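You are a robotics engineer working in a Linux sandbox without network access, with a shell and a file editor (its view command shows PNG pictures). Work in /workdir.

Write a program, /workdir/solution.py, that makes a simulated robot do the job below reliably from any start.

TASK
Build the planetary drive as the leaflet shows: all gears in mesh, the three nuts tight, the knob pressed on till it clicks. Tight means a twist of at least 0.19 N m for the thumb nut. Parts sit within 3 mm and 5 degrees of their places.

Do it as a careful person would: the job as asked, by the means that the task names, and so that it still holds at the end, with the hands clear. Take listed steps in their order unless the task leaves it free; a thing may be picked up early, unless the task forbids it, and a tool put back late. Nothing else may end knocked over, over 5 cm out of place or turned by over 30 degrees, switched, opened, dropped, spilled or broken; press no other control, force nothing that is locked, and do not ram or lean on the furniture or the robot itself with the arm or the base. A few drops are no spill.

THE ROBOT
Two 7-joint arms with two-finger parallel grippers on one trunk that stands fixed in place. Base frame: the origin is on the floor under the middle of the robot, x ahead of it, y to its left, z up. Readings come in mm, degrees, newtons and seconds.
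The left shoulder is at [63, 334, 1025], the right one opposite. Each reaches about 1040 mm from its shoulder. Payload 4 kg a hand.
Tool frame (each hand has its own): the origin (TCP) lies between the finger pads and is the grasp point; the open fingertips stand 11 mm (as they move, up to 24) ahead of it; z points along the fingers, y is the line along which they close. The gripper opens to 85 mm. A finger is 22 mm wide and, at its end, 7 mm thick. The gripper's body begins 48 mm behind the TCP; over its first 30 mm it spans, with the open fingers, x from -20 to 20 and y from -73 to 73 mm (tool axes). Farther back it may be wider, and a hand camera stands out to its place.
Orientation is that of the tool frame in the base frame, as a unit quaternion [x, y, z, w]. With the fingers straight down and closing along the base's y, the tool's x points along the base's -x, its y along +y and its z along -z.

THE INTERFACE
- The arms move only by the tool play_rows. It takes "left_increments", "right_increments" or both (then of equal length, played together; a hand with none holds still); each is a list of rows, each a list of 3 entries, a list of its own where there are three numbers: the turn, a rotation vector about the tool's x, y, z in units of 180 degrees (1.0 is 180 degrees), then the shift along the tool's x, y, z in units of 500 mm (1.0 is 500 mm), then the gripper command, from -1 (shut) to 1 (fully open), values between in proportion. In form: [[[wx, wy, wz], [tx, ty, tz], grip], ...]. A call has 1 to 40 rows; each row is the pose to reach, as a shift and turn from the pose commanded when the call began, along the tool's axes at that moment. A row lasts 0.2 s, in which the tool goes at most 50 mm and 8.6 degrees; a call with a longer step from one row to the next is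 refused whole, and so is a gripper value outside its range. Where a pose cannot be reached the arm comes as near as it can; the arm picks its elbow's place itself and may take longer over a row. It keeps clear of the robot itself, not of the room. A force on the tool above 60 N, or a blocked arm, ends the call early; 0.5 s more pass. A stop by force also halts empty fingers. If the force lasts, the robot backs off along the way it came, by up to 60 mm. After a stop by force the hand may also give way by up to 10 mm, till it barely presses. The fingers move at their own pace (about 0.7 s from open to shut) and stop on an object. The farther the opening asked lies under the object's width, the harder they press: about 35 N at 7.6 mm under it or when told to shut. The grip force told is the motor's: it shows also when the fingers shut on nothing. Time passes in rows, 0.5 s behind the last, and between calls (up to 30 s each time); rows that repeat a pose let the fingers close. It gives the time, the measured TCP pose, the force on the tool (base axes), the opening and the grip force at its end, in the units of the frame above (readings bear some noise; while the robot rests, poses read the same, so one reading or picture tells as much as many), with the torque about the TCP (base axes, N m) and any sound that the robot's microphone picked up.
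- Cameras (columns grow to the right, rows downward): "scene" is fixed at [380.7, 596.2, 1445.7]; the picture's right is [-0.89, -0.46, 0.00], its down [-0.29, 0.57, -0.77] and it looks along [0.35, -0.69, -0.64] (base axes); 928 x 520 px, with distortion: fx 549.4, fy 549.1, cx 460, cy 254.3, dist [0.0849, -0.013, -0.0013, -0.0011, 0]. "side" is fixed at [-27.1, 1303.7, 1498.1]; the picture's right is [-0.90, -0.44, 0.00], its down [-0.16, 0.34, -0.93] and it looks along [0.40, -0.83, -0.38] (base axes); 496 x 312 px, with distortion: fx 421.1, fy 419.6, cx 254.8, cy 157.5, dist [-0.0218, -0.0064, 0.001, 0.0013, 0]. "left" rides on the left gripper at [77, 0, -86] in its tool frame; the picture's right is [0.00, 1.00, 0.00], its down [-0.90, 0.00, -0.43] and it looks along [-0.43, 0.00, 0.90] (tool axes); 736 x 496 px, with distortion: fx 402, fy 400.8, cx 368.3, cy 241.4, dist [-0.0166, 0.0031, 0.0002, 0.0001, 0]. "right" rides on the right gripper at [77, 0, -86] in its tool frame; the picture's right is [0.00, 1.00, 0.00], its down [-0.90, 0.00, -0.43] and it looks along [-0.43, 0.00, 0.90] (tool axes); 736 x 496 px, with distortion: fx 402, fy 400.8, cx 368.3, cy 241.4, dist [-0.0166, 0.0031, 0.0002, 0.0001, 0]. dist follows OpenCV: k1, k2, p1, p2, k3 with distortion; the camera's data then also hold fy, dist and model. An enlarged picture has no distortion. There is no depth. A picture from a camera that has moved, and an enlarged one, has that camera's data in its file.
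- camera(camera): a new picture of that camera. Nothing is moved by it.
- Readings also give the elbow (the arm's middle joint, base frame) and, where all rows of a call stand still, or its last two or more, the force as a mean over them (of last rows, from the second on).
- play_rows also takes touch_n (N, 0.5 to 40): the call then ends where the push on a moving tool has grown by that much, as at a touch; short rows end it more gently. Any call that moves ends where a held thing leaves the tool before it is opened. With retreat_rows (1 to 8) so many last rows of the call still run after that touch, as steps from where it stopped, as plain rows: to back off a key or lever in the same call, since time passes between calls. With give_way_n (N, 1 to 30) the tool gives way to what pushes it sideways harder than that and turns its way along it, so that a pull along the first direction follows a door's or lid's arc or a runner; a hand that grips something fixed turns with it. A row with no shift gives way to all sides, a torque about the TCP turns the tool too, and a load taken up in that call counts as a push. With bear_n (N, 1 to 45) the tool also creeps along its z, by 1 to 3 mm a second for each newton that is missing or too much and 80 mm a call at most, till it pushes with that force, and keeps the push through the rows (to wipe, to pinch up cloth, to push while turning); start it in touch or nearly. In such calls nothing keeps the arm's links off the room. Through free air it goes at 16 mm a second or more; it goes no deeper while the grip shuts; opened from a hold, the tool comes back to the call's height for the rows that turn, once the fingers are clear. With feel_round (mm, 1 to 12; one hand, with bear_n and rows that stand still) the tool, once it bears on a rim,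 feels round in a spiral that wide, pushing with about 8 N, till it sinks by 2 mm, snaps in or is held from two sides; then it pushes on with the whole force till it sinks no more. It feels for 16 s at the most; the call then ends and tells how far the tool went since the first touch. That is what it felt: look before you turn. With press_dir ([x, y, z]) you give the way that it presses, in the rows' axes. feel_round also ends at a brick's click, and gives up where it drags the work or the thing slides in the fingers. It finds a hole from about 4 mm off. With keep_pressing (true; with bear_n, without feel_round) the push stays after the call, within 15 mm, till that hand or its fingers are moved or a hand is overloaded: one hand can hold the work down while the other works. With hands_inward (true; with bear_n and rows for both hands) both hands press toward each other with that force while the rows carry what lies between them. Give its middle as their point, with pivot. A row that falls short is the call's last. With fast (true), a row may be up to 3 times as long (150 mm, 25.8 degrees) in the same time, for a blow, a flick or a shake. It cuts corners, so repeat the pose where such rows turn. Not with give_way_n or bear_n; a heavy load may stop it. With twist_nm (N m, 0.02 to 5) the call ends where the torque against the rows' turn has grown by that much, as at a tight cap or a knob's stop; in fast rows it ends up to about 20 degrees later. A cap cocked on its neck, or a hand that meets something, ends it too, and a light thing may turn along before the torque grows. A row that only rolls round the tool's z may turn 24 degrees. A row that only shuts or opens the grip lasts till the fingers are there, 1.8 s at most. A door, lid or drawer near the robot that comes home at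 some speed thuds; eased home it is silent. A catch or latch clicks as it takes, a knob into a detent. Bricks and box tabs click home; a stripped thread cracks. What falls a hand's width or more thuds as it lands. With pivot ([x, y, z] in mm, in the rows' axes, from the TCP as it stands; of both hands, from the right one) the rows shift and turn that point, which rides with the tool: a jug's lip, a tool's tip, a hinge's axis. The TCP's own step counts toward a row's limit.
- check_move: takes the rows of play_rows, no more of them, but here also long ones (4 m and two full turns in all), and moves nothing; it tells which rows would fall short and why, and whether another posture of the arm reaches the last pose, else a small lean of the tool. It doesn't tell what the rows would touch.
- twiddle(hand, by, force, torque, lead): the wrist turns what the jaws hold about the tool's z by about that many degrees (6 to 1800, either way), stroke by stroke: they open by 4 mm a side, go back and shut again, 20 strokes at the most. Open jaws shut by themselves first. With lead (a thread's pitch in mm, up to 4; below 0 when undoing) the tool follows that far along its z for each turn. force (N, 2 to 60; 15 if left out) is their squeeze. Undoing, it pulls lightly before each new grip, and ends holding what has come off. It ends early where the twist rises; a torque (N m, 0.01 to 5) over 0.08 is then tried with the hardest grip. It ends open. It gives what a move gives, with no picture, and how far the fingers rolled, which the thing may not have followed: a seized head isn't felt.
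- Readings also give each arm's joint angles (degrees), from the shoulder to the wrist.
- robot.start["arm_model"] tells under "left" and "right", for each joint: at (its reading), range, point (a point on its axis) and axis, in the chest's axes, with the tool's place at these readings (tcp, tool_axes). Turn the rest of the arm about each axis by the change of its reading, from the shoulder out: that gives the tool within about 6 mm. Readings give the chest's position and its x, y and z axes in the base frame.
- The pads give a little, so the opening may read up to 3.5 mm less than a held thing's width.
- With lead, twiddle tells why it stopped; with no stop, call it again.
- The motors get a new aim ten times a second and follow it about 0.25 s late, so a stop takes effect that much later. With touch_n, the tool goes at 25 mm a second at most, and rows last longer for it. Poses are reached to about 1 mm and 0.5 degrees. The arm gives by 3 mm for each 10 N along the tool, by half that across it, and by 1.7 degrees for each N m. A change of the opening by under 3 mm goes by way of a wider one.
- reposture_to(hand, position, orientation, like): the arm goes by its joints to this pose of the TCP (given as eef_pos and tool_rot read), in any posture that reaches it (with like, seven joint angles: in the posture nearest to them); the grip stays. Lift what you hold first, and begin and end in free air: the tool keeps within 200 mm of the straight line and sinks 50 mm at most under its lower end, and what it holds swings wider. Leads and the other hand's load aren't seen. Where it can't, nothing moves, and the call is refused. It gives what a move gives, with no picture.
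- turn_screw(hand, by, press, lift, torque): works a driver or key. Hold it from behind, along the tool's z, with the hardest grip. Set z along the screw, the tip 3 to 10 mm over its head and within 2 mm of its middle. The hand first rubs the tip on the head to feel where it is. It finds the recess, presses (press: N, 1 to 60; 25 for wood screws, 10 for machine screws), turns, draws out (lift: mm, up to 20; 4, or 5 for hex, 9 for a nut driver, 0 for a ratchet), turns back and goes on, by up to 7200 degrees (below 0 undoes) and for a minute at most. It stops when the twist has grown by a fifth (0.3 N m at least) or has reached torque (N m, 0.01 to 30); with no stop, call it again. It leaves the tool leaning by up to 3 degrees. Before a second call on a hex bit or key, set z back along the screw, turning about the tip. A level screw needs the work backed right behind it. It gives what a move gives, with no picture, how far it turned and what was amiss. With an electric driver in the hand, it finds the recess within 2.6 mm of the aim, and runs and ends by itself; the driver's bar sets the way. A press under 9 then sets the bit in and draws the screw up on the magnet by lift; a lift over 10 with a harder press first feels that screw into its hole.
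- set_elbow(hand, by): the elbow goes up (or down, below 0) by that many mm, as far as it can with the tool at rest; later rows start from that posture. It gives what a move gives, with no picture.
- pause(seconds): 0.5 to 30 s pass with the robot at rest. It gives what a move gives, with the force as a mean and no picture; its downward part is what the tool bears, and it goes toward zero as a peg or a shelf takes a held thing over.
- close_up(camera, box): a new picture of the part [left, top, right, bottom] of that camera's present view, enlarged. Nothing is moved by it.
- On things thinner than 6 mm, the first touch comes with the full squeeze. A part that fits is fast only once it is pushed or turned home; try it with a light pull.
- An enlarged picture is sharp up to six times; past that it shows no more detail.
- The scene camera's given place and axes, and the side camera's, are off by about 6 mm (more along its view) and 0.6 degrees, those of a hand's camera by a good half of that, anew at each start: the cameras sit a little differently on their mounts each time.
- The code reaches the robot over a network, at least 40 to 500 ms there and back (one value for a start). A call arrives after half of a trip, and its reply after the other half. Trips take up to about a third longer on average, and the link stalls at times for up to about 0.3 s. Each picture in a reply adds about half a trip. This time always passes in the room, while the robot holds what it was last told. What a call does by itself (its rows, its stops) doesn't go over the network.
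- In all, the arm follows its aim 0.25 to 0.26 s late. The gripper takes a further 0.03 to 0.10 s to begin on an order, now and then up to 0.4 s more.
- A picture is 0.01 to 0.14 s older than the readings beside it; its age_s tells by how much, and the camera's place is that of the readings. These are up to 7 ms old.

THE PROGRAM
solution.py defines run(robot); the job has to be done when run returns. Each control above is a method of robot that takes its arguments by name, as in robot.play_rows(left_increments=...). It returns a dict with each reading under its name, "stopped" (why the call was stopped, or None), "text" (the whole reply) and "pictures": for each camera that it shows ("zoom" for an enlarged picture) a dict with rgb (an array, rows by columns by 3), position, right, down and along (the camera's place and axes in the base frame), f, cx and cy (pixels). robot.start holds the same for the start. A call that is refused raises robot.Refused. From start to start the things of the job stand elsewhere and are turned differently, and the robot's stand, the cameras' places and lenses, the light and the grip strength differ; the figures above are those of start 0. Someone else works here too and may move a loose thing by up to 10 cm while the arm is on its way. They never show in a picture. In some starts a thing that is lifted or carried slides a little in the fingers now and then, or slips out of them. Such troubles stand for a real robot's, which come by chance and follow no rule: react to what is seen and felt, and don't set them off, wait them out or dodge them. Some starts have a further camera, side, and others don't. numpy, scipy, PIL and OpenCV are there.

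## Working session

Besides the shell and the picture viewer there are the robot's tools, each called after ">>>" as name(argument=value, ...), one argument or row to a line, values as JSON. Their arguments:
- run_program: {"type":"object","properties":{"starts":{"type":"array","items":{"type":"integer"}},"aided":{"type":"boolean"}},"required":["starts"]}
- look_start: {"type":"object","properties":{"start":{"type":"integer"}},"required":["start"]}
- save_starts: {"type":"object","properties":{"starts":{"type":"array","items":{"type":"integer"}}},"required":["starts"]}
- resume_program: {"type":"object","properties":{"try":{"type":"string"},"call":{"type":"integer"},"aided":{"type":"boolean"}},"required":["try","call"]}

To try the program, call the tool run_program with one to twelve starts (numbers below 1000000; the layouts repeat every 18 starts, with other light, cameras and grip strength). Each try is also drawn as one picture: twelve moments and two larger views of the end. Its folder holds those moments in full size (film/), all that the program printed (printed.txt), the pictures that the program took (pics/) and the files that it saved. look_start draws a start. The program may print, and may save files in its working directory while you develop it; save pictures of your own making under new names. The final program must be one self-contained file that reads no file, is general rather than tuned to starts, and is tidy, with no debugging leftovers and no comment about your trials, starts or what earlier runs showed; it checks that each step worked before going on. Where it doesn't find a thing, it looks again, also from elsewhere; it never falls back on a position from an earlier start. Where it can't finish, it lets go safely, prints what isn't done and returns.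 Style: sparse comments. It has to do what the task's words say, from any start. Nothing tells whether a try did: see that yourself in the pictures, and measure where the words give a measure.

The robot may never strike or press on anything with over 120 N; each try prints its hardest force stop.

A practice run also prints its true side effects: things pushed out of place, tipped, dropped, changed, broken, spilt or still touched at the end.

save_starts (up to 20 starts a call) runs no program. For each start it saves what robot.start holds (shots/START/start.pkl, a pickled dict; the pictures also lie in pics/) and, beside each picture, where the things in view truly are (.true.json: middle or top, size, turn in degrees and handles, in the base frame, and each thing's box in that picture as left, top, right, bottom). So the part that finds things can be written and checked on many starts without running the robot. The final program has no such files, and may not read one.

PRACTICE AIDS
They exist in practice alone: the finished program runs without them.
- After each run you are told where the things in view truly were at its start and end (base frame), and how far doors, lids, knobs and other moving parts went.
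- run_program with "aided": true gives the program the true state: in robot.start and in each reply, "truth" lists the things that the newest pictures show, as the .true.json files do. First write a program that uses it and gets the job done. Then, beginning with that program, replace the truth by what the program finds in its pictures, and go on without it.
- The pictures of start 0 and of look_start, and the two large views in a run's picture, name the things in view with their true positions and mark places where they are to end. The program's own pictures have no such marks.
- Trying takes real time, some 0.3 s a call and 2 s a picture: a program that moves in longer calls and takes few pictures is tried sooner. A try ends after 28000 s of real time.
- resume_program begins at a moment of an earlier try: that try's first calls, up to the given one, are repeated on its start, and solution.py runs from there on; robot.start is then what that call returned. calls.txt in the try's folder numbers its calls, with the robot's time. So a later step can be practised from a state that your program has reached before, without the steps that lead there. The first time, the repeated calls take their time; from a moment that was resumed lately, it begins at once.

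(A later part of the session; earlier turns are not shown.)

```bash
cd /workdir && cat src/g_grasp.py
```

```text
# ---------------------------------------------------------------- handling a part

HOVER, PLAY, SPIN_STEP, EDGE_MARGIN = 60, 3.5, 15, 120
FAIR = 0.38   # the share of its edges by which a part is recognised


@dataclass
class Grasp:
    tool: Pose      # in the part's frame
    width: float
    opening: float
    cost: float


def stack(poses):
    return np.array([pose.p for pose in poses]), np.array([pose.R for pose in poses])


def spins(pose, period=0):
    return [pose.turned(turn(a * Z), pose.p) for a in np.arange(0, 359.9, period or SPIN_STEP)]


def helix(start, about, angle):
    """The rows that turn a nut clockwise by angle, down a thread of 1 mm pitch."""
    angles = np.linspace(0, angle, int(abs(angle) / ROW_TURN) + 2)[1:]
    return [start.turned(turn(-a * Z), about) + -a / 360 * Z for a in angles]


def side_grips(shape, band, lean, standing):
    """Places (out, up) for the fingertips' middle that put a band between pads leant by lean, and their costs."""
    half, bottom, top = band
    out, up = np.array(list(product(np.arange(-9, 10.), np.arange(bottom - 6, top + 6.)))).T
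    sin, cos = np.sin(np.radians(lean)), np.cos(np.radians(lean))
    along = np.linspace(bottom, top, 20) - up[:, None]
    x, z = along * sin - out[:, None] * cos, -along * cos - out[:, None] * sin
    held = np.clip(np.minimum(11 - abs(x), 0.7 - z) / 3.7, 0, 1).mean(1)
    good = held * (top - bottom) > 2.5
    if half < shape.radius - 5 and shape is not RING:
        good &= (up - 11 * abs(sin) >= bottom + 2) & (cos > 0)
    good &= up - 11 * abs(sin) >= 0.7 + 2 * cos if standing else out * np.sign(sin) + 11 * abs(cos) < shape.radius - 1
    cost = 5 * (1 - held) ** 2 + (x.mean(1) / 16) ** 2 + (z.mean(1) / 60) ** 2
    return out[good], up[good], cost[good]


def grip_families(part, standing):
    """Yields (tool axes, fingertip places, their costs, width, family) in the part's frame.

    With these grips the part can be set down standing, or else lying."""
    shape, up = part.shape, part.pose.R[2]
    for band in shape.bands[:1] if standing else shape.bands:
        if shape is RING:
            bearings = np.arange(0, 360, 2 * shape.period) + 90
        elif shape.teeth and band[0] > 20:
            bearings = np.arange(0, 360, shape.period / 2) + 90
        else:
            bearings = np.arange(0, 360, 15) + heading(up)
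        for lean in range(-48, 73, 8) if standing else np.outer((-1, 1), range(40, 141, 10)).flat:
            out, rise, cost = side_grips(shape, band, lean, standing)
            for (bearing, R), rim in product(zip(bearings, stance(bearings, lean)), (-67.6, 67.6) if shape is RING else (0,)):
                if len(cost) and R[:, 2] @ up < -0.35:
                    tips = out[:, None] * toward(bearing) + rise[:, None] * Z + rim * R[:, 1]
                    yield R, tips, cost, 2 * band[0], (lean, rim)
    if not standing and abs(up[2]) < 0.5 and shape.height < 25:
        for lean, side in product(range(-60, 61, 10), (-1, 1)):
            z = turn(lean * Z) @ unit(-up * [1, 1, 0])
            deep, off = np.array(list(product((2.5, 4, 5), (-6, -3, 0, 3, 6)))).T
            R = np.array([np.cross(side * Z, z), side * Z, z]).T
            tips = shape.height / 2 * Z + deep[:, None] * z + off[:, None] * R[:, 0]
            yield R, tips, 2 + 2 / deep + (off / 12) ** 2, shape.height, ("ends", lean)


class Hand(Arm):
    def grasps(self, part, standing=True):
        """The best few grasps of each family that touch nothing else."""
        obstacles, options = self.obstacles(part), []
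        near = [o for o in obstacles if o.distance(part.middle) < part.shape.radius + 40]
        for (R, tips, cost, width, family), play in product(grip_families(part, standing), (5, 2)):
            sides = np.outer((-1, 1), (width / 2, width / 2 + play + 7)).ravel()
            edges = np.array([*product((-11, -4, 4, 11), sides, [0]), *product((-11, 11), sides, [-8])])
            gap = clearance(near, part.pose.world(tips[:, None] + edges @ R.T))
            total = np.where(gap < 1, np.inf, cost + 1.5 * np.exp(1.2 - gap)) + (5 - play) / 3
            best = total.argmin()
            if np.isfinite(total[best]):
                tool = Pose(tips[best] - fingertip(width) * R[:, 2], R)
                options.append((family, Grasp(tool, width, width + 2 * play, total[best])))
        for opening in {grasp.opening for _, grasp in options}:
            batch = [grasp for _, grasp in options if grasp.opening == opening]
            p, R = stack([part.pose @ grasp.tool for grasp in batch])
            costs = self.effort(p, R, opening, obstacles, 0.8) + self.effort(p + HOVER * Z, R, opening, obstacles, 1)
            for grasp, cost in zip(batch, costs):
                grasp.cost += cost / 2
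        families = {}
        for family, grasp in sorted(options, key=lambda option: option[1].cost):
            if np.isfinite(grasp.cost):
                families.setdefault(family, []).append(grasp)
        return [grasp for family in families.values() for grasp in family[:3]]

    def choose(self, part, onward, standing):
        """The grasps that allow what is to follow. Of a reversible part, the better end counts as its top."""
        options = []
        for pose in [part.pose] + [part.pose @ Pose(part.shape.height * Z, turn(180 * X))] * part.shape.reversible:
            part.pose = pose
            grasps = self.grasps(part, standing)
            for grasp in grasps:
                grasp.cost += onward(self, grasp)
            options.append(((pose, grasps), min([grasp.cost for grasp in grasps], default=np.inf)))
        (part.pose, grasps), _ = min(options, key=second)
        return [grasp for grasp in grasps if np.isfinite(grasp.cost)]

    def costs_to_put(self, part, tool, width, places, sweep=0):
        """What it costs to bring a part held by tool to each of the places, and to turn it clockwise there by sweep."""
        p, R = stack([place @ tool for place in places])
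        cost = self.effort(p, R, width + 2 * PLAY, self.obstacles(part), 0.8) + self.postures(p + 50 * Z, R)[1].min(1)
        return np.max([np.roll(cost / 2, n) for n in range(1 + sweep // SPIN_STEP)], 0)

    def glance(self, part):
        """Views of a part from where the hand is."""
        return self.room.screened([self.close_up(part.middle, max(part.shape.radius, part.shape.height / 2) + 11)], part)

    def feel(self, depth, force, pace=2.):
        """Goes down by depth, or up, till the force grows. True if it went all the way."""
        path = line(self.aim, self.aim + -depth * Z, shift=pace)
        return self.play(path + path[-1:], touch_n=force)

    def lift(self, height):
        """Goes straight up, but leaves a load behind that proves to be fast."""
        part, top = self.load, self.aim + height * Z
        fast = part and not any(self.feel(-10, 5) for _ in range(2)) and self.holds()
        if fast:
            part.doubt = 1
            self.release()
        clear = self.aim + np.clip(top.p[2] - self.aim.p[2], 0, 20) * Z
        self.play(line(self.aim, clear, shift=7) + line(clear, top, shift=18) + [top])
        if fast:
            raise Trouble(f"the {part.shape.name} doesn't come away")

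    def way_inland(self, height):
        """A way up by height that takes the load back from the bench's edge, as far as there is room."""
        bench, top = self.room.bench, self.aim + height * Z
        lacking = EDGE_MARGIN - bench.local(self.load.middle)[0]
        for rise, share, slope in product((0, height / 2), (1, 0.6), (0, -0.4, 0.4, -1, 1)) if lacking > 10 else ():
            shift = bench.R @ [1, slope, 0] * lacking * share
            poses = [self.aim + rise * Z, self.aim + (rise * Z + shift), top + shift]
            track = self.follow(self.q, through(poses, shift=6))
            if track and self.gaps(track[2:], self.obstacles()).min() > 6:
                return poses
        return [top]

    def reach_for(self, part, grasps, sweep=0):
        """Brings the open fingers round a part, by the cheapest of the grasps to which there is a way."""
        for grasp in sorted((grasp for grasp in grasps if np.isfinite(grasp.cost)), key=lambda grasp: grasp.cost)[:10]:
            goal = part.pose @ grasp.tool
            if self.opening != grasp.opening:
                self.grip(grasp.opening)
            if self.go(goal + HOVER * Z, [goal] + helix(goal, part.pose.p, sweep)):
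                break
        else:
            raise Trouble(f"the {self.side} arm finds no way to the {part.shape.name}")
        pose, score = fit(part.shape, part.pose, self.glance(part), (1.2, 0.8, 0.5), SHIFT)
        if score < 0.3 or norm(pose.p - part.pose.p) > 2:
            part.doubt = 2
            raise Trouble(f"the {part.shape.name} is no longer where it was")
        clear = max(part.top + 3 - goal.world([[x, 0, fingertip(grasp.opening)] for x in (-11, 11)])[:, 2].min(), 5)
        self.move(goal + clear * Z, shift=15)
        if not self.play(line(goal + clear * Z, goal, shift=3) + [goal], touch_n=5) and norm(self.tcp.p - goal.p) > 2.5:
            part.doubt = 2
            raise Trouble(f"the fingers met something on their way to the {part.shape.name}")
        return grasp

    def pick(self, part, grasps):
        grasp = self.reach_for(part, grasps)
        hold = self.tcp.inv() @ part.pose
        self.grip(grasp.width + 1, grasp.width - 3, 0, 0)
        if abs(self.width - grasp.width) > 3.5:
            self.grip(max(grasp.opening, self.width + 2 * PLAY))
            part.doubt = 2
            raise Trouble(f"the fingers missed the {part.shape.name}")
        self.load, self.hold = part, hold + (grasp.tool.inv().p - hold.p) * Y
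        self.load_width = self.width
        self.lift(22)
        self.move(*self.way_inland(HOVER - 22), shift=18)
        self.gauge_load()

    def jiggle(self, middle, radius):
        """Rubs the load lightly round the tool pose middle, rocking it about its axis."""
        most = np.degrees(1.6 / self.load.shape.radius)
        path = [middle.turned(turn(most * np.sin(t / 3) * Z), self.load.pose.p) + radius * t / 28 * toward(50. * t)
                for t in range(29)]
        self.play(path + [middle] * 2, bear_n=3, press_dir=(-self.aim.R[2]).tolist())

    def twist(self, axis):
        """The torque (N m) against a clockwise turn about an upright axis, as a mean of some readings."""
        readings = []
        for _ in range(4):
            self.read(self.robot.pause(seconds=0.5))
            readings.append(self.moment[2] + np.cross(self.tcp.p - axis, self.force)[2] / 1000)
        return np.mean(readings)

    def stroke(self, nut, seat, sweep, twist, exact=False):
        """Grips a nut, turns it toward its seat, lets go and turns back. True if it resisted with that twist."""
        start, wide, axis = self.aim, self.opening, nut.pose.p
        self.grip(wide - 7, 0, 0, 0)
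        if exact:
            twist = max(twist - self.twist(axis), 0.06)
        path = helix(start, axis, sweep)
        self.play(path + path[-1:], twist_nm=twist)
        resisted = "torque" in str(self.reply["stopped"])
        turned = norm(rotvec(self.aim.R @ start.R.T))
        sink = -np.clip(axis[2] - seat.p[2], 0, turned / 360) * Z
        start, nut.pose, self.opening = start + sink, nut.pose + sink, wide
        if not self.play([self.aim] * 3 + helix(start, axis, turned)[-2::-1] + [start] * 2):
            raise Trouble("the hand was stopped at the thumb nut")
        return resisted

    def holds(self):
        return self.width > self.load_width / 2

    def gauge_load(self):
        """Sees how the part sits in the fingers now."""
        part, shape = self.load, self.load.shape
        if not self.holds():
            raise Trouble(f"the {shape.name} has slipped out of the fingers")
        views = self.glance(part)
        guess = self.tcp @ self.hold
        pose, score = fit(shape, guess, views, free=(0, 1, 2))
        tilted, better = fit(shape, pose, views, (1.2, 0.7, 0.4, 0.25, 0.2))
        if better > score + 0.015 * angle_between(tilted.axis, pose.axis) - 0.02:
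            pose, score = tilted, better
        if score < 0.55:
            slid = [guess.turned(turn(a * self.tcp.R[:, 1]), self.tcp.at(18)) + self.tcp.R @ (x, 0, z)
                    for a, x, z in product((-20, -10, 0, 10, 20), (-6, -3, 0, 3, 6), (-3, 0, 3, 6, 9))]
            fits = sorted((fit(shape, start, views, (2, 1.2, 0.7)) for start in slid), key=second)
            other, better = max((shaken(shape, start, views) for start, _ in fits[-3:]), key=second)
            if better > score + 0.08:
                pose, score = other, better
        if score < 0.3:
            raise Trouble(f"the {shape.name} can't be made out in the fingers")
        part.pose, self.hold = pose, self.tcp.inv() @ pose

    def carry(self, places, rise, extra=0, sweep=0):
        """Takes the load to above the best of the places, and gives that place."""
        tool = self.hold.inv()
        cost = self.costs_to_put(self.load, tool, self.width, places, sweep) + extra
        cost += norm(rotvec(stack(places)[1] @ self.load.pose.R.T)) / 200
        for i in np.argsort(cost)[:10]:
            goal = places[i] @ tool
            if np.isfinite(cost[i]) and self.go(goal + rise * Z, [goal] + helix(goal, places[i].p, sweep)):
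                return places[i]
        raise Trouble(f"the {self.load.shape.name} can't be brought to its place as it is held")

    def release(self):
        self.load = None
        self.grip(self.width - 3, self.width + 1, self.width + 2 * PLAY)

    def withdraw(self):
        """Lifts the hand clear of all that is near."""
        height = PLATE_HEIGHT + 125 if self.room.base.distance(self.tcp.p) < 90 else 100
        rise = self.room.level + height - self.tcp.p[2]
        if rise > 10:
            self.lift(rise)
```

```bash
cd /workdir && cat src/e_arm.py
```

```text
# ---------------------------------------------------------------- an arm

LENS = Pose(np.array([76.8, 0, -86]), turn(-25.57 * Y) @ turn(90 * Z))
UPPER_ARM, FOREARM, HAND = 421, 314.4, 309.5
SWIVELS = np.array([-50., -30, -12, 5, 20, 35, 52, 70])
ROW_SHIFT, ROW_TURN = 40, 7.5
OPEN = 85


def stance(bearing, lean):
    """Tool axes with the camera's side at bearing and the fingers leant from straight down toward that side."""
    bearing, lean = np.broadcast_arrays(bearing, lean)
    return turn(bearing[..., None] * Z) @ turn(-lean[..., None] * Y) @ turn(180 * X)


def line(start, end, shift=ROW_SHIFT, spin=ROW_TURN):
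    """Evenly spaced poses from start (left out) to end."""
    way = rotvec(end.R @ start.R.T)
    n = int(max(norm(end.p - start.p) / shift, norm(way) / spin)) + 1
    return [Pose(start.p + t * (end.p - start.p), turn(t * way) @ start.R) for t in np.arange(1, n + 1) / n]


def through(poses, **pace):
    return [pose for a, b in zip(poses, poses[1:]) for pose in line(a, b, **pace)]


def spread(balls, p, R):
    """The balls' centres for a stack of tool poses."""
    return p[:, None] + balls[:, :3] @ R.transpose(0, 2, 1)


class Arm:
    def __init__(self, robot, side, room):
        self.robot, self.side, self.room = robot, side, room
        model = robot.start["arm_model"][side]
        chest = Pose(np.array(robot.start["chest position"]), np.array(robot.start["chest axes"]).T)
        self.rest, self.limits = np.array(model["at"]), np.array(model["range"]).T
        self.points, self.axes = chest.world(model["point"]), unit(model["axis"]) @ chest.R.T
        self.tool = chest @ Pose(np.array(model["tcp"]), np.array(model["tool_axes"]).T)
        self.shoulder = np.r_[self.points[0, :2], self.points[1, 2]]
        self.upright, _, axes = self.chain(np.zeros(7))
        self.signs = np.sign(axes.sum(1))
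        self.other = self.load = self.hold = self.tone = None
        self.mount, self.offsets, self.opening, self.parked, self.heard = Pose(np.zeros(3)), [], OPEN, False, ""
        self.read(robot.start)
        self.first_view = self.develop(robot.start["pictures"][side])
        self.aim, self.sureness = self.tcp, 3

    # ------------ kinematics

    def chain(self, q):
        """The tool's pose and the joints' points and axes at joint angles q."""
        frame, points, axes = Pose(np.zeros(3)), [], []
        for point, axis, R in zip(self.points, self.axes, turn(self.axes * (q - self.rest)[:, None])):
            points.append(frame.world(point))
            axes.append(frame.R @ axis)
            frame = frame @ Pose(point - R @ point, R)
        return frame @ self.tool, np.array(points), np.array(axes)

    def solve(self, q, goal):
        """The joint angles for goal that the least motion from q leads to, or None."""
        for _ in range(8):
            tool, points, axes = self.chain(q)
            error = np.r_[(goal.p - tool.p) / 1000, np.radians(rotvec(goal.R @ tool.R.T))]
            if norm(error) < 5e-4:
                return q if (q > self.limits[0] + 4).all() and (q < self.limits[1] - 3).all() else None
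            J = np.c_[np.cross(axes, tool.p - points) / 1000, axes].T
            q = q + np.degrees(J.T @ np.linalg.solve(J @ J.T + 1e-5 * np.eye(6), error))
        return None

    def follow(self, q, path):
        """The joint angles along a path of rows, or None where the arm could not follow it."""
        track = [q]
        for pose in path:
            q = self.solve(q, pose)
            if q is None or abs(q - track[-1]).max() > 20:
                return None
            track.append(q)
        return track

    def strain(self, q):
        """How near a posture is to a joint's end or a singularity."""
        spare = np.minimum(q - self.limits[0], self.limits[1] - q)
        return ((np.maximum(1 - spare / [30, 20, 30, 22, 40, 15, 40], 0) ** 2).sum(-1) * 4
                + np.maximum(1 - abs(q[..., 5]) / 28, 0) ** 2 * 5 + np.maximum(1 - abs(q[..., 1]) / 15, 0) * 2
                + np.where(spare.min(-1) < 6, np.inf, 0))

    def postures(self, p, R):
        """Rough joint angles for a stack of tool poses and each place of the elbow, and what each costs."""
        wrist = (p - HAND * R[:, :, 2])[:, None]
        span, along = norm(wrist - self.shoulder)[..., None], unit(wrist - self.shoulder)
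        out = np.clip((UPPER_ARM ** 2 - FOREARM ** 2 + span ** 2) / (2 * span), 0, UPPER_ARM)
        up = unit(Z - along * along[..., 2:])
        swivel = np.radians(SWIVELS)[:, None]
        elbow = self.shoulder + out * along + np.sqrt(UPPER_ARM ** 2 - out ** 2) * (
            up * np.cos(swivel) + np.cross(up, along) * np.sin(swivel))
        frame, q = np.tile(np.eye(3), elbow.shape[:2] + (1, 1)), []
        for link in (elbow - self.shoulder, wrist - elbow, R[:, None, :, 2], (R @ self.upright.R[0])[:, None]):
            v = (link[..., None, :] @ frame)[..., 0, :]
            q += [heading(v), angle_between(v, Z)]
            bend = Rotation.from_euler("ZY", np.stack(q[-2:], -1).reshape(-1, 2), degrees=True)
            frame = frame @ bend.as_matrix().reshape(frame.shape)
        q = np.stack(q[:7], -1) * self.signs
        q = np.concatenate([q, wrap(q * [1, 1, 1, 1, 1, -1, 1] + [0, 0, 0, 0, 180, 0, 180])], 1)
        gap = clearance(self.room.fixtures, np.stack([elbow, (elbow + wrist) / 2], 2), np.array([70, 55]))
        cost = np.where(gap < 15, np.inf, np.maximum(1 - gap / 70, 0)) + ((SWIVELS - 18) / 55) ** 2
        return q, self.strain(q) + np.c_[cost, cost + 1]

    def effort(self, p, R, opening, obstacles, margin):
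        """What each of a stack of tool poses costs; infinite where it is out of reach or in something."""
        cost = self.postures(p, R)[1].min(1)
        able = np.isfinite(cost)
        if able.any():
            balls = hand_balls(opening)
            gap = clearance(obstacles, spread(balls, p[able], R[able]), balls[:, 3])
            cost[able] += np.where(gap < margin, np.inf, np.exp((margin - gap) / (1 + margin)))
        return cost

    def links(self, points):
        """Balls that cover the upper arm and forearm."""
        shoulder, elbow, wrist = points[[1, 3, 5]]
        centres = np.vstack([np.linspace(shoulder, elbow, 6)[2:], np.linspace(elbow, wrist, 5)[1:]])
        return Balls(centres, np.array([58, 58, 62, 70, 60, 54, 54, 60]))

    def body(self):
        limb = self.links(self.chain(self.q)[1])
        hand = self.tcp.world([[0, 0, -230], [15, 0, -130], [0, 0, -35]])
        return Balls(np.vstack([limb.centres, hand]), np.r_[limb.radii, 55, 85, 75] + 25)

    def obstacles(self, *ignored):
        parts = [part for part in self.room.parts if part is not self.load and part not in ignored]
        return self.room.fixtures + parts + [self.other.body()] * self.other.parked

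    def gaps(self, track, obstacles):
        """The arm's clearance at each posture of a track."""
        balls = hand_balls(self.width)
        if self.load:
            balls = np.vstack([balls, np.pad(self.hold.world(np.vstack(self.load.shape.hulls)), ((0, 0), (0, 1)))])
        tools, joints, _ = zip(*map(self.chain, track))
        limbs = [self.links(points) for points in joints]
        hands = np.array([tool.world(balls[:, :3]) for tool in tools])
        return np.minimum(clearance(obstacles, hands, balls[:, 3]),
                          clearance(obstacles, np.array([limb.centres for limb in limbs]), limbs[0].radii))

    # ------------ readings and pictures

    def read(self, reply):
        self.reply = reply
        self.reading = np.array(reply[self.side + "_eef_pos"])
        offset = np.mean(self.offsets, 0) if self.offsets else 0
        self.tcp = Pose(self.reading + offset, Rotation.from_quat(reply[self.side + "_tool_rot"]).as_matrix())
        self.q = np.array(reply[self.side + "_joint angles"])
        self.width = reply[self.side + "_gripper_width"]
        self.force, self.moment = (np.array(reply[self.side + name]) for name in ("_wrist_force", "_moment"))
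        self.heard += str(reply.get("heard", ""))
        if self.load:
            self.load.pose = self.tcp @ self.hold

    def develop(self, picture):
        """Makes a view of a hand picture; its camera's place tells the tool's pose best."""
        view = View(picture, self.mount, self.tone)
        self.tcp = view.given @ LENS.inv()
        self.offsets.append(self.tcp.p - self.reading)
        view.foreground = [Fingers(self.tcp, self.width)]
        return view

    def picture(self):
        return self.develop(self.robot.camera(camera=self.side)["pictures"][self.side])

    def close_up(self, point, radius):
        lens = self.first_view
        point = lens.pose.world((self.tcp @ LENS @ self.mount).local(point))
        reply = self.robot.close_up(camera=self.side, box=lens.box(point, radius))
        return self.develop(reply["pictures"]["zoom"])

    # ------------ motion

    def arrived(self, aim, stopped):
        """Keeps track of the commanded pose, from which rows count; the arm rests a little off it."""
        lag = self.tcp.p - aim.p
        free = norm(self.force) < 2
        self.sureness = 1 if stopped or free and norm(lag) > 3 else min(self.sureness + free, 8)
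        self.aim = Pose(aim.p + lag * (stopped or free) / self.sureness, self.tcp.R)

    def play(self, path, openings=None, **options):
        """Plays poses as rows. False if the arm was stopped."""
        openings = [self.opening] * len(path) if openings is None else list(openings)
        for i in range(0, len(path), 40):
            steps = [self.aim.inv() @ pose for pose in path[i:i + 40]]
            rows = [[(rotvec(step.R) / 180).tolist(), (step.p / 500).tolist(), float(np.clip(w / 42.5 - 1, -1, 1))]
                    for step, w in zip(steps, openings[i:])]
            self.read(self.robot.play_rows(**{self.side + "_increments": rows}, **options))
            stopped = bool(self.reply["stopped"]) or "out of reach" in self.reply["text"]
            self.opening = openings[i + len(rows) - 1]
            self.arrived(self.aim @ steps[-1], stopped or "bear_n" in options)
            if stopped:
                return False
        return True

    def move(self, *poses, **pace):
        """Goes straight through the poses in free air and lets the arm settle."""
        path = through([self.aim, *poses], **pace)
        if not self.play(path + path[-1:]):
            raise Trouble(f"the {self.side} arm was stopped: {self.reply['stopped'] or 'out of reach'}")

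    def grip(self, *openings):
        self.play([self.aim] * len(openings), openings)

    def reposture(self, q):
        goal = self.chain(q)[0]
        self.read(self.robot.reposture_to(hand=self.side, position=(goal.p - np.mean(self.offsets, 0)).tolist(),
                                          orientation=Rotation.from_matrix(goal.R).as_quat().tolist(),
                                          like=q.tolist()))
        self.arrived(goal, True)
        if self.reply["stopped"]:
            raise Trouble(f"the {self.side} arm was stopped: {self.reply['stopped']}")

    def routes(self, goal, onward):
        """Ways to goal that keep clear and leave a posture fit for the onward poses: (poses, posture, poses)."""
        obstacles = self.obstacles() + [self.other.body()] * (not self.other.parked)
        sequel = through([goal, *onward])

        def clear(track, margin):
            if track is None:
                return False
            gaps = self.gaps(track, obstacles)
            ramp = 2. * np.arange(len(gaps))
            return (gaps >= np.minimum(margin, np.minimum(gaps[0] + ramp, gaps[-1] + ramp[::-1]) - 4)).all()

        def fit_for_sequel(q):
            track = self.follow(q, sequel)
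            limbs = [self.links(self.chain(q)[1]) for q in track or ()]
            return bool(limbs) and all(clearance(obstacles, limb.centres, limb.radii) > 8 for limb in limbs)

        rough, costs = (a[0] for a in self.postures(goal.p[None], goal.R[None]))
        top = max(self.tcp.p[2], goal.p[2])
        detours = [[]] + [[pose + (top + rise - pose.p[2]) * Z for pose in (self.tcp, goal)]
                          for rise in (0, 25, 60, 120)]
        for detour in detours:
            track = self.follow(self.q, through([self.tcp, *detour, goal], shift=15, spin=5))
            steady = track and min(abs(q[5]) for q in track) > 14 and self.strain(track[-1]) < costs.min() + 1.5
            if steady and clear(track, 12) and fit_for_sequel(track[-1]):
                yield [*detour, goal], None, []
        costs = costs + abs(rough - self.q).max(1) / 150
        ends = [self.solve(rough[i], goal) for i in np.argsort(costs)[:8] if np.isfinite(costs[i])]
        ends = [q for q in ends if q is not None and fit_for_sequel(q)]
        detours += [[pose + (top + rise - pose.p[2]) * Z + back * unit((self.room.open_air - pose.p) * [1, 1, 0])
                     for pose in (self.tcp, goal)] for rise, back in ((60, 70), (120, 150))]
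        for end, detour in product(ends, detours):
            out = self.follow(self.q, through([self.tcp, *detour[:1]], shift=15))
            back = self.follow(end, through([goal, *detour[1:]], shift=15))
            if out and back:
                middle = np.linspace(out[-1], back[-1], int(abs(back[-1] - out[-1]).max() / 2) + 2)
                if clear(out + list(middle) + back[::-1], 20):
                    yield detour[:1], back[-1], [goal] * len(detour[1:])

    def go(self, goal, onward=()):
        """Travels to goal round the obstacles. False if no way is found."""
        for before, posture, after in self.routes(goal, onward):
            self.parked = False
            if before:
                self.move(*before)
            if posture is not None:
                try:
                    self.reposture(posture)
                except self.robot.Refused:
                    continue
            if after:
                self.move(*after)
            return True
        return False

    def viewpoints(self, point, distances, sideways=(-24, -12, 0, 12, 24)):
        """Tool poses from which the camera sees point, with their costs and the camera's places."""
        turns, leans, across, distance = np.array(list(product(
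            range(-180, 180, 30), (-15, 0, 12, 25, 38, 50), sideways, distances)), float).T
        R = stance(heading(point - self.shoulder) + turns, leans)
        sight = unit(np.c_[np.tan(np.radians(across)), np.full(len(R), -0.12), np.ones(len(R))]) @ LENS.R.T
        eyes = point - distance[:, None] * (R @ sight[..., None])[..., 0]
        p = eyes - R @ LENS.p
        obstacles = self.obstacles()
        cost = self.effort(p, R, OPEN, obstacles, 15)
        q, costs = self.postures(p, R)
        able = np.isfinite(cost)
        cost[able] += (costs + abs(q - self.q).max(-1) / 60).min(1)[able] - costs.min(1)[able]
        lines = point + unit(eyes - point)[:, None] * np.arange(40, 160, 12)[:, None]
        blocked = clearance([o for o in obstacles if o.distance(point) > 5], lines) < 10
        return p, R, cost + 5 * blocked + (distance / distances[0] - 1) * 2, eyes

    def go_to_best(self, p, R, cost, why):
        for i in np.argsort(cost)[:12]:
            if np.isfinite(cost[i]) and self.go(Pose(p[i], R[i])):
                if self.opening < OPEN and not self.load:
                    self.grip(OPEN)
                return
        raise Trouble(f"the {self.side} arm finds no way to {why}")

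    def look(self, point, radius, earlier=(), slant=20):
        """A close view of point, from another side than the earlier views."""
        near = max(175, 2.4 * radius)
        p, R, cost, eyes = self.viewpoints(point, (near, 1.3 * near, 1.7 * near))
        cost += ((angle_between(eyes - point, Z) - slant) / 18) ** 2
        for view in earlier:
            cost += (np.maximum(42 - angle_between(eyes - point, view.pose.p - point), 0) / 8) ** 2
        self.go_to_best(p, R, cost, "a viewpoint")
        return self.close_up(point, radius)

    def overlook(self, point):
        """A wide view of point from high above."""
        p, R, cost, eyes = self.viewpoints(point, (420, 350), sideways=(-12, 0, 12))
        cost += (420 - norm(eyes - point)) / 50 + (angle_between(eyes - point, Z) / 15) ** 2
        self.go_to_best(p, R, cost, "a viewpoint")
        view = self.picture()
        view.foreground += [copy(self.load)] if self.load else []
        return view

    def calibrate(self, point):
        """Finds how the camera sits on its mount, from views of point with the hand turned many ways."""
        views, used = [], []
        for _ in range(9):
            p, R, cost, eyes = self.viewpoints(point, (300, 380), sideways=(-15, 0, 15))
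            cost = cost / 2 + (np.maximum(angle_between(eyes - point, Z) - 30, 0) / 12) ** 2
            for other in used:
                cost += 4 * np.exp(-(norm(rotvec(R @ other.T)) / 50) ** 2)
                cost += 2 * np.exp(-(angle_between(R[:, :, 2], other[:, 2]) / 25) ** 2)
            self.go_to_best(p, R, cost, "a viewpoint")
            views.append(self.picture())
            used.append(self.tcp.R)
            if len(views) >= 6:
                self.mount, doubt = solve_mount(views)
                if doubt < 0.25:
                    break
        cells = grid(self.room.bench, (0, 0), (self.room.depth, WORK_WIDTH), 8)
        self.tone = bench_colour(np.vstack([sample(view.chroma(), view.project(cells))[view.sees(cells)] for view in views]))
        for view in views:
            view.pose, view.tone = view.given @ self.mount, self.tone
        return views

    def park(self):
        """Draws the hand back beside its shoulder, out of the other arm's way."""
        if self.parked:
            return
        bearings, reach, turns = np.array(list(product(range(-60, 150, 15), (330, 400), range(-180, 180, 30))), float).T
        p = self.shoulder + reach[:, None] * toward(bearings) + (self.room.level + 270 - self.shoulder[2]) * Z
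        R = stance(bearings + turns, 0)
        outward = self.room.bench.R[:, 1] * (1 if self.side == "left" else -1)
        cost = self.effort(p, R, OPEN, self.obstacles(), 25) + norm(rotvec(R @ self.tcp.R.T)) / 120
        self.go_to_best(p, R, cost + abs((p - self.shoulder) @ outward - 170) / 60, "its resting place")
        self.parked = True
```

```bash
cd /workdir && cat src/a_geometry.py src/b_shapes.py src/c_vision.py
```

```text
"""Builds the planetary drive: bushes, planets, sun, ring, cover, thumb nuts, knob."""
from copy import copy
from dataclasses import dataclass, field, replace
from functools import cached_property
from itertools import combinations, product
from operator import itemgetter

import cv2
import numpy as np
from scipy.ndimage import binary_fill_holes
from scipy.optimize import least_squares
from scipy.spatial.transform import Rotation

# Lengths are in mm, angles in degrees, forces in N.
X, Y, Z = np.eye(3)
second = itemgetter(1)


class Trouble(Exception):
    """A step did not go as planned."""


def norm(v):
    return np.linalg.norm(v, axis=-1)


def unit(v):
    v = np.asarray(v, float)
    return v / np.maximum(norm(v), 1e-9)[..., None]


def turn(rotvec):
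    return Rotation.from_rotvec(np.asarray(rotvec, float), degrees=True).as_matrix()


def rotvec(R):
    return Rotation.from_matrix(R).as_rotvec(degrees=True)


def wrap(angle, period=360):
    return (angle + period / 2) % period - period / 2


def heading(v):
    return np.degrees(np.arctan2(v[..., 1], v[..., 0]))


def toward(angle):
    a = np.radians(angle)
    return np.stack([np.cos(a), np.sin(a), np.zeros_like(a)], -1)


def angle_between(a, b):
    return np.degrees(np.arctan2(norm(np.cross(a, b)), np.sum(a * b, -1)))


def swing(a, b):
    """The shortest turn from direction a to direction b."""
    axis = np.cross(a, b)
    if norm(axis) < 1e-9:
        axis = np.cross(a, X if abs(a[0]) < 0.9 else Y)
    return turn(unit(axis) * angle_between(a, b))


@dataclass(frozen=True, eq=False)
class Pose:
    p: np.ndarray
    R: np.ndarray = field(default_factory=lambda: np.eye(3))

    def __matmul__(self, other):
        return Pose(self.p + self.R @ other.p, self.R @ other.R)

    def __add__(self, shift):
        return Pose(self.p + shift, self.R)

    def inv(self):
        return Pose(-self.R.T @ self.p, self.R.T)

    def world(self, points):
        return np.asarray(points) @ self.R.T + self.p

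    def local(self, points):
        return (np.asarray(points) - self.p) @ self.R

    def turned(self, R, about):
        return Pose(about + R @ (self.p - about), R @ self.R)

    def spun(self, angle):
        return Pose(self.p, self.R @ turn(angle * Z))

    def levelled(self, height=0):
        return self.turned(swing(self.axis, Z), self.at(height))

    def at(self, height):
        return self.p + height * self.axis

    @property
    def axis(self):
        return self.R[:, 2]

    @property
    def tilt(self):
        return angle_between(self.axis, Z)

    @property
    def yaw(self):
        return heading(self.levelled().R[:, 0])


# ---------------------------------------------------------------- the parts

@dataclass(frozen=True, eq=False)
class Shape:
    """A turned part; z runs up its axis from its foot."""
    name: str
    tint: str
    solids: tuple             # (bore radius, outer radius, bottom, top)
    rims: tuple               # circular edges: (radius, z, fillet)
    walls: tuple = ()         # cylinders seen in outline: (radius, bottom, top)
    teeth: int = 0            # a tooth lies on +x
    flank: tuple = ()         # (radius, half thickness) along a tooth
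    trio: "Shape" = None      # repeated at the three studs
    bands: tuple = ()         # where to grip, the first one for mounting: (half width, bottom, top)
    reversible: bool = False  # either face may be up

    @property
    def radius(self):
        return max(s[1] for s in self.solids)

    @property
    def height(self):
        return max(s[3] for s in self.solids)

    @property
    def period(self):
        return 360 / self.teeth if self.teeth else 120 if self.trio else 0

    @cached_property
    def hulls(self):
        """The corners of convex pieces that make up the shape."""
        pieces = []
        for bore, outer, *ends in self.solids:
            arcs = np.arange(0, 360, 20)[:, None] + [0, 10, 20] if bore > 20 else [np.linspace(0, 360, int(16 + outer / 2))]
            pieces += [np.vstack([r * toward(arc) + z * Z for r, z in product((outer, bore)[:1 + (bore > 20)], ends)])
                       for arc in arcs]
        return pieces


STUDS = 40.5 * toward(np.array([0., 120, 240]))
PLATE_HEIGHT, BOARD_HEIGHT, COVER_SEAT = 58, 8, 17

STUD = Shape("stud", "grey", ((0, 3, 0, 29),), ((2.75, 0, 0), (1.95, 28.7, 0)), ((2.85, 1, 27.5),))
BASE = Shape("drive base", "grey", ((0, 79, -PLATE_HEIGHT, -0.7), (0, 4, 0, 10.5)),
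             ((78.9, -0.7, 0), (3.85, 0, 0), (3.85, 9.7, 0)), ((3.9, 1, 8.5),), trio=STUD)
BUSH = Shape("brass bush", "yellow", ((3.3, 7, 0, 16),),
             ((6.95, 0.3, 0), (6.95, 15.7, 0), (4, 0, 0), (4, 16, 0)), ((6.9, 1, 15),),
             bands=((7, 0, 16),), reversible=True)
PLANET = Shape("planet gear", "blue", ((7.2, 25.2, 0, 15),),
               ((7.2, 0.8, 0), (7.2, 14.2, 0), (8, 0, 0), (8, 15, 0), (18.85, 0, 0), (18.85, 15, 0)),
               teeth=15, flank=((19.3, 2.55), (21.3, 2.5), (23, 1.85), (25, 0.7)),
               bands=((25, 0, 15),), reversible=True)
SUN = Shape("sun gear", "yellow", ((0, 20.7, 0, 15), (0, 5.2, 15, 34.5), (0, 3.8, 34.5, 43)),
            ((14.4, 0, 0), (14.4, 15, 0), (5.15, 15, 0), (5.2, 34.2, 0), (3.75, 42.4, 0)),
            ((5.2, 17, 33.5), (3.75, 35.5, 42)),
            teeth=12, flank=((14.8, 2.3), (17, 2.4), (18.5, 1.9), (20.5, 0.8)), bands=((5.2, 16, 34), (20.5, 0, 15)))
RING = Shape("ring gear", "red", ((60.3, 75.6, 0, 15),), ((75.6, 0.3, 0), (75.6, 14.7, 0)),
             teeth=42, flank=((60.6, 1.1), (66.2, 3.9)), bands=((7.6, 0, 15),), reversible=True)
EYE = Shape("eye", "dark", (), ((3.9, 4.5, 0), (6, 4.5, 0)))
COVER = Shape("gear cover", "dark", ((11, 70, 0, 4.3), (5.8, 10.8, 0, 16.5)),
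              ((70, 4.3, 0), (10.85, 5, 0), (10.85, 16, 0), (5.7, 15.8, 0)), ((10.8, 5.5, 15.5),),
              trio=EYE, bands=((10.8, 4.3, 16.5),))
NUT = Shape("thumb nut", "grey", ((3.3, 7, 0, 5), (3.3, 12.2, 5, 14)),
            ((7, 0, 0), (4, 0, 0), (3.25, 0.7, 0), (12.3, 5.3, 0), (12.1, 13.9, 0), (7, 14, 0), (4, 14, 0),
             (3.35, 13.3, 0)), ((7, 0.5, 4.5), (12.3, 5.5, 13.5)), bands=((12.4, 5, 14),))
KNOB = Shape("hand knob", "dark", ((4.2, 12.8, 0, 8), (0, 12.8, 8, 17), (0, 11, 17, 20)),
             ((12.9, 0.3, 0), (4.8, 0, 0), (12.95, 9.6, 0), (9.85, 17, 3)), ((12.9, 1, 17),), bands=((12.9, 0, 17),))
KIT = {RING: 1, COVER: 1, PLANET: 3, SUN: 1, BUSH: 3, KNOB: 1, NUT: 3}


def inside(shape, points, skin=0.15):
    r, z = np.hypot(points[..., 0], points[..., 1]), points[..., 2]
    hit = np.zeros(r.shape, bool)
    for bore, outer, bottom, top in shape.solids:
        hit |= (r > bore + skin if bore else True) & (r < outer - skin) & (z > bottom + skin) & (z < top - skin)
    if shape.teeth:
        radii, halves = np.transpose(shape.flank)
        off = r * np.radians(abs(wrap(heading(points), shape.period)))
        hit &= (r < radii[0] - 0.7) | (r > radii[-1] + 0.7) | (off < np.interp(r, radii, halves) - skin)
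    return hit


def outline(shape, eye):
    """Points and tangents of the edges seen from eye, all in the shape's frame."""
    points, tangents = [], []
    for r, z, fillet in shape.rims:
        out = toward(np.linspace(0, 360, int(20 + 12 * r ** 0.5), endpoint=False))
        rim = r * out + z * Z
        if fillet:
            sight = eye - rim
            normal = unit(sight[:, 2:] * out - np.sum(sight * out, 1)[:, None] * Z) * np.sign(sight[:, 2:])
            keep = normal[:, 2] > 0
            points.append((rim + fillet * normal)[keep])
            tangents.append(unit(np.cross(sight, normal))[keep])
        else:
            points.append(rim)
            tangents.append(np.cross(Z, out))
    for (r, bottom, top), side in product(shape.walls, (-1, 1)):
        if norm(eye[:2]) > 1.2 * r:
            out = toward(heading(eye) + side * np.degrees(np.arccos(r / norm(eye[:2]))))
            heights = np.linspace(bottom, top, int(1.2 * (top - bottom) * norm(unit(eye)[:2])) + 1)
            points.append(r * out + heights[:, None] * Z)
            tangents.append(np.tile(Z, (len(heights), 1)))
    if shape.teeth:
        radii, halves = np.transpose(shape.flank)
        out = toward(np.arange(shape.teeth) * shape.period)
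        across = np.cross(Z, out)
        for r, side, z in product(np.linspace(radii[0] + 0.6, radii[-1] - 0.6, 3), (-1, 1), (1.5, 13.5)):
            low, half, high = np.interp([r - 0.5, r, r + 0.5], radii, halves)
            points.append(r * out + side * half * across + z * Z)
            tangents.append(unit(out + side * (high - low) * across))
    points, tangents = np.vstack(points), np.vstack(tangents)
    rays = points[:, None] + unit(eye - points)[:, None] * np.geomspace(0.5, 40, 14)[:, None]
    seen = ~inside(shape, rays).any(1)
    points, tangents = points[seen], tangents[seen]
    for stud in STUDS if shape.trio else ():
        p, t = outline(shape.trio, eye - stud)
        points, tangents = np.vstack([points, p + stud]), np.vstack([tangents, t])
    return points, tangents


# ---------------------------------------------------------------- pictures

class View:
    """A picture with its camera; mount corrects the camera's given place, tone is the bench's colour in it."""

    def __init__(self, picture, mount=Pose(np.zeros(3)), tone=None):
        self.rgb = np.ascontiguousarray(picture["rgb"], np.uint8)
        axes = np.array([picture[k] for k in ("right", "down", "along")], float).T
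        self.given = Pose(np.array(picture["position"], float), Rotation.from_matrix(axes).as_matrix())
        self.pose = self.given @ mount
        self.focal = np.array([picture["f"], picture.get("fy", picture["f"])])
        self.centre = np.array([picture["cx"], picture["cy"]]) - 0.5
        self.dist = np.array(picture.get("dist", np.zeros(5)), float)
        self.size = np.array(self.rgb.shape[1::-1])
        self.tone, self.layers = tone, {}
        self.foreground, self.screens = [], []

    def project(self, points):
        v = self.pose.local(points)
        depth = np.maximum(v[..., 2], 1)
        x, y = np.clip(v[..., 0] / depth, -1.5, 1.5), np.clip(v[..., 1] / depth, -1.5, 1.5)
        k1, k2, p1, p2, k3 = self.dist
        r2 = x * x + y * y
        gain = 1 + r2 * (k1 + r2 * (k2 + r2 * k3))
        bent = [x * gain + 2 * p1 * x * y + p2 * (r2 + 2 * x * x), y * gain + 2 * p2 * x * y + p1 * (r2 + 2 * y * y)]
        return np.stack(bent, -1) * self.focal + self.centre

    def rays(self, pixels):
        flat = (np.reshape(pixels, (-1, 1, 2)) - self.centre) / self.focal
        flat = cv2.undistortPoints(flat, np.eye(3), self.dist)[:, 0]
        return unit(np.c_[flat, np.ones(len(flat))]) @ self.pose.R.T

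    def on_level(self, pixels, z):
        rays = self.rays(pixels)
        return self.pose.p + rays * (z - self.pose.p[2]) / np.minimum(rays[:, 2:], -1e-3)

    def scale(self, point):
        return self.focal[0] / max(self.pose.local(point)[2], 1)

    def sees(self, points, border=3):
        pixels = self.project(points)
        seen = ((pixels > border) & (pixels < self.size - 1 - border)).all(-1)
        for screen in self.foreground + self.screens:
            seen &= ~screen.hides(self.pose.p, points)
        return seen

    def behind(self, screens):
        view = copy(self)
        view.screens = screens
        return view

    def box(self, point, radius):
        """The part of the picture to enlarge for a ball of that radius."""
        slant = norm(point - self.pose.p) / max(self.pose.local(point)[2], 1)
        half = self.size / 2 * np.clip(2 * radius * self.scale(point) * slant ** 0.5 / self.size[1], 1 / 6, 0.98)
        middle = np.clip(self.project(point), half, self.size - half)
        return [int(v) for v in np.r_[middle - half, middle + half].round()]

    def layer(self, blur):
        """The smoothed logarithm of the picture, in which edges don't depend on the light."""
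        level = int(np.clip(round(2 * np.log2(max(blur, 1))), 0, 6))
        if level not in self.layers:
            smooth = cv2.GaussianBlur(self.rgb.astype(np.float32), (0, 0), 2 ** (level / 2))
            self.layers[level] = np.log(smooth + np.float32(4 + 0.12 * self.rgb.mean()))
        return self.layers[level]

    def chroma(self, blur=1):
        """Log ratios red/green and blue/green, which shadows leave alone, and the log brightness."""
        logs = np.log(cv2.GaussianBlur(self.rgb.astype(np.float32), (0, 0), blur) + 3)
        return np.dstack([logs[..., 0] - logs[..., 1], logs[..., 2] - logs[..., 1], logs[..., 1]])

    @cached_property
    def tints(self):
        """A mask for each kind of colour, and one ("any") for all that the fingers leave open."""
        red, blue, light = np.moveaxis(self.chroma() - self.tone, -1, 0)
        bench = (np.hypot(red, blue) < 0.055) & (light > -1.3)
        grey = ~bench & (abs(red - 0.1) < 0.09) & (abs(blue + 0.07) < 0.1)
        masks = dict(bench=bench, wood=(abs(red - 0.32) < 0.11) & (abs(blue + 0.4) < 0.1), grey=grey,
                     dark=grey & (light < -0.62), yellow=(blue < -0.55) & (abs(red - 0.3) < 0.3), blue=blue > 0.25,
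                     red=red > 0.75, green=(red < -0.2) & (blue < -0.1), any=True)
        pixels = np.dstack(np.meshgrid(*(np.arange(1.5, n, 4) for n in self.size)))
        free = self.behind([]).sees(self.pose.p + 300 * self.rays(pixels), -1).reshape(pixels.shape[:2])
        free = cv2.resize(free.astype(np.uint8), tuple(self.size))
        return {name: free * mask for name, mask in masks.items()}

    def silhouette(self, hulls, shrink=1):
        mask = np.zeros(self.size[::-1] // shrink, np.uint8)
        for points in hulls:
            cv2.fillConvexPoly(mask, cv2.convexHull(((self.project(points) + 0.5) // shrink).astype(np.int32)), 1)
        return mask


def sample(image, pixels):
    return cv2.remap(image, np.asarray(pixels, np.float32), None, cv2.INTER_LINEAR, borderMode=cv2.BORDER_REPLICATE)


def match_edges(shape, pose, view, reach):
    """For each edge point in sight: its normal, the way to the picture's edge, and that edge's strength."""
    points, tangents = outline(shape, pose.local(view.pose.p))
    points = pose.world(points)
    seen = view.sees(points)
    points = points[seen]
    normals = unit(np.cross(tangents[seen] @ pose.R.T, view.pose.p - points))
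    if not len(points):
        return points, normals, np.zeros(0), np.zeros(0)
    scale = view.scale(pose.p)
    reach = max(reach, 1.5 / scale)
    step = max(reach / 6, 0.6 / scale)
    ticks = np.arange(-14, 15) * step
    pixels = view.project(points)
    across = view.project(points + normals) - pixels
    lines = pixels[:, None] + across[:, None] * ticks[:, None]
    along = (across[:, ::-1] * [1, -1])[:, None] * max(0.25, 1.5 / scale)
    image = view.layer(0.7 * step * scale)
    profile = sum(sample(image, lines + k * along) for k in (-1, 0, 1)) / 3
    change = profile[:, 2:] - profile[:, :-2]
    grey = change.mean(2, keepdims=True)
    slope = norm(grey + 2 * (change - grey))
    before, here, after = slope[:, :-2], slope[:, 1:-1], slope[:, 2:]
    relief = np.maximum(here - np.percentile(slope, 35, axis=1)[:, None], 0) * (here >= before) * (here >= after)
    strength = relief ** 2 / (relief ** 2 + 0.04 ** 2)
    best = (np.sqrt(relief * strength) * np.exp(-0.5 * (ticks[2:-2] / reach) ** 2)).argmax(1)
    a, b, c, strength = (v[np.arange(len(best)), best] for v in (before, here, after, strength))
    ways = ticks[2:-2][best] + step * np.clip(0.5 * (c - a) / np.maximum(2 * b - a - c, 1e-6), -0.5, 0.5)
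    return points, normals, ways, strength


FREE, UPRIGHT, FLAT, SHIFT = (0, 1, 2, 3, 4, 5), (0, 1, 2, 5), (0, 1, 5), (0, 1)


def robust_step(J, ways, strength, slack, damping):
    """The least-squares step that heeds those ways little that miss by more than slack."""
    step = np.zeros(J.shape[1])
    for spread in (3, 1.5, 1):
        weights = strength / (1 + ((ways - J @ step) / (spread * slack)) ** 2)
        step = np.linalg.solve(J.T * weights @ J + damping * np.eye(len(step)), J.T * weights @ ways)
    return step


def fit(shape, pose, views, reaches=(2, 1.2, 0.7, 0.4, 0.25, 0.2), free=FREE):
    """Moves pose till the shape's edges lie on those of the views. Gives it and the share of edges found."""
    free, score = list(free), 0
    for reach in reaches:
        found = [match_edges(shape, pose, view, reach) for view in views]
        points, normals, ways, strength = map(np.concatenate, zip(*found))
        if len(points) < 20:
            return pose, 0
        middle = pose.at(shape.height / 2)
        J = np.c_[normals, np.cross(points - middle, normals) / shape.radius][:, free]
        slack = max(0.5 * reach, 0.7 / max(view.scale(middle) for view in views))
        step = np.zeros(6)
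        step[free] = robust_step(J, ways, strength, slack, 0.05)
        pose = pose.turned(turn(np.degrees(step[3:] / shape.radius)), middle) + step[:3]
        score = np.mean(strength * np.exp(-0.5 * ((ways - J @ step[free]) / (2 * slack)) ** 2))
    return pose, score


def miss(a, rays_a, b, rays_b):
    """By what angle (radians) rays from eyes a and b pass each other."""
    normal = np.cross(rays_a, rays_b)
    square = np.maximum(np.sum(normal ** 2, -1), 1e-9)
    far_a, far_b = (np.sum(np.cross(b - a, rays) * normal, -1) / square for rays in (rays_b, rays_a))
    return normal @ (b - a) / np.sqrt(square) / np.maximum(np.hypot(far_a, far_b), 100)


def solve_mount(views):
    """The camera's true seat, from features that the views share, and how unsure it is."""
    sift, features = cv2.SIFT_create(1500, contrastThreshold=0.02, enable_precise_upscale=True), []
    for view in views:
        grey = cv2.cvtColor(view.rgb, cv2.COLOR_RGB2GRAY)
        keys, marks = sift.detectAndCompute(cv2.convertScaleAbs(grey, alpha=200 / np.percentile(grey, 95)), None)
        if len(keys) > 20:
            rays = view.rays([key.pt for key in keys])
            seen = view.sees(view.pose.p + 300 * rays)
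            features.append((view.given, rays[seen] @ view.pose.R, marks[seen]))

    def misses(x, a, rays_a, b, rays_b):
        a, b = (given @ Pose(x[:3], turn(x[3:])) for given in (a, b))
        return miss(a.p, rays_a @ a.R.T, b.p, rays_b @ b.R.T)

    pairs = []
    for (a, rays_a, marks_a), (b, rays_b, marks_b) in combinations(features, 2):
        matches = [(m.queryIdx, m.trainIdx) for m, n in cv2.BFMatcher().knnMatch(marks_a, marks_b, 2)
                   if m.distance < 0.7 * n.distance]
        if len(matches) > 10 and norm(a.p - b.p) > 30:
            i, j = np.transpose(matches)
            sound = abs(misses(np.zeros(6), a, rays_a[i], b, rays_b[j])) < 0.04
            pairs.append((a, rays_a[i[sound]], b, rays_b[j[sound]]))
    if not pairs:
        raise Trouble("a hand camera shows nothing to calibrate on")
    result = least_squares(lambda x: np.concatenate([misses(x, *pair) * 1000 for pair in pairs] + [x / 20]),
                           np.zeros(6), loss="cauchy", f_scale=0.8)
    doubt = np.sqrt(np.diag(np.linalg.pinv(result.jac.T @ result.jac))[:3].max()) * 0.7
    return Pose(result.x[:3], turn(result.x[3:])), doubt


def refine_mount(mount, shape, pose, views):
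    """The camera's seat with which all views agree on an upright shape that stands near pose."""
    for reach in (2, 1.2, 0.8, 0.5, 0.5):
        found = []
        for view in views:
            view.pose = view.given @ mount
            points, normals, ways, strength = match_edges(shape, pose, view, reach)
            about_eye, about_shape = (np.radians(np.cross(points - frame.p, normals)) for frame in (view.pose, pose))
            found.append((np.c_[-normals @ view.pose.R, -about_eye @ view.pose.R, normals, about_shape[:, 2]], ways, strength))
        step = robust_step(*map(np.concatenate, zip(*found)), reach / 2, 0.3)
        mount, pose = mount @ Pose(step[:3], turn(step[3:6])), pose.spun(step[9]) + step[6:9]
    return mount
```

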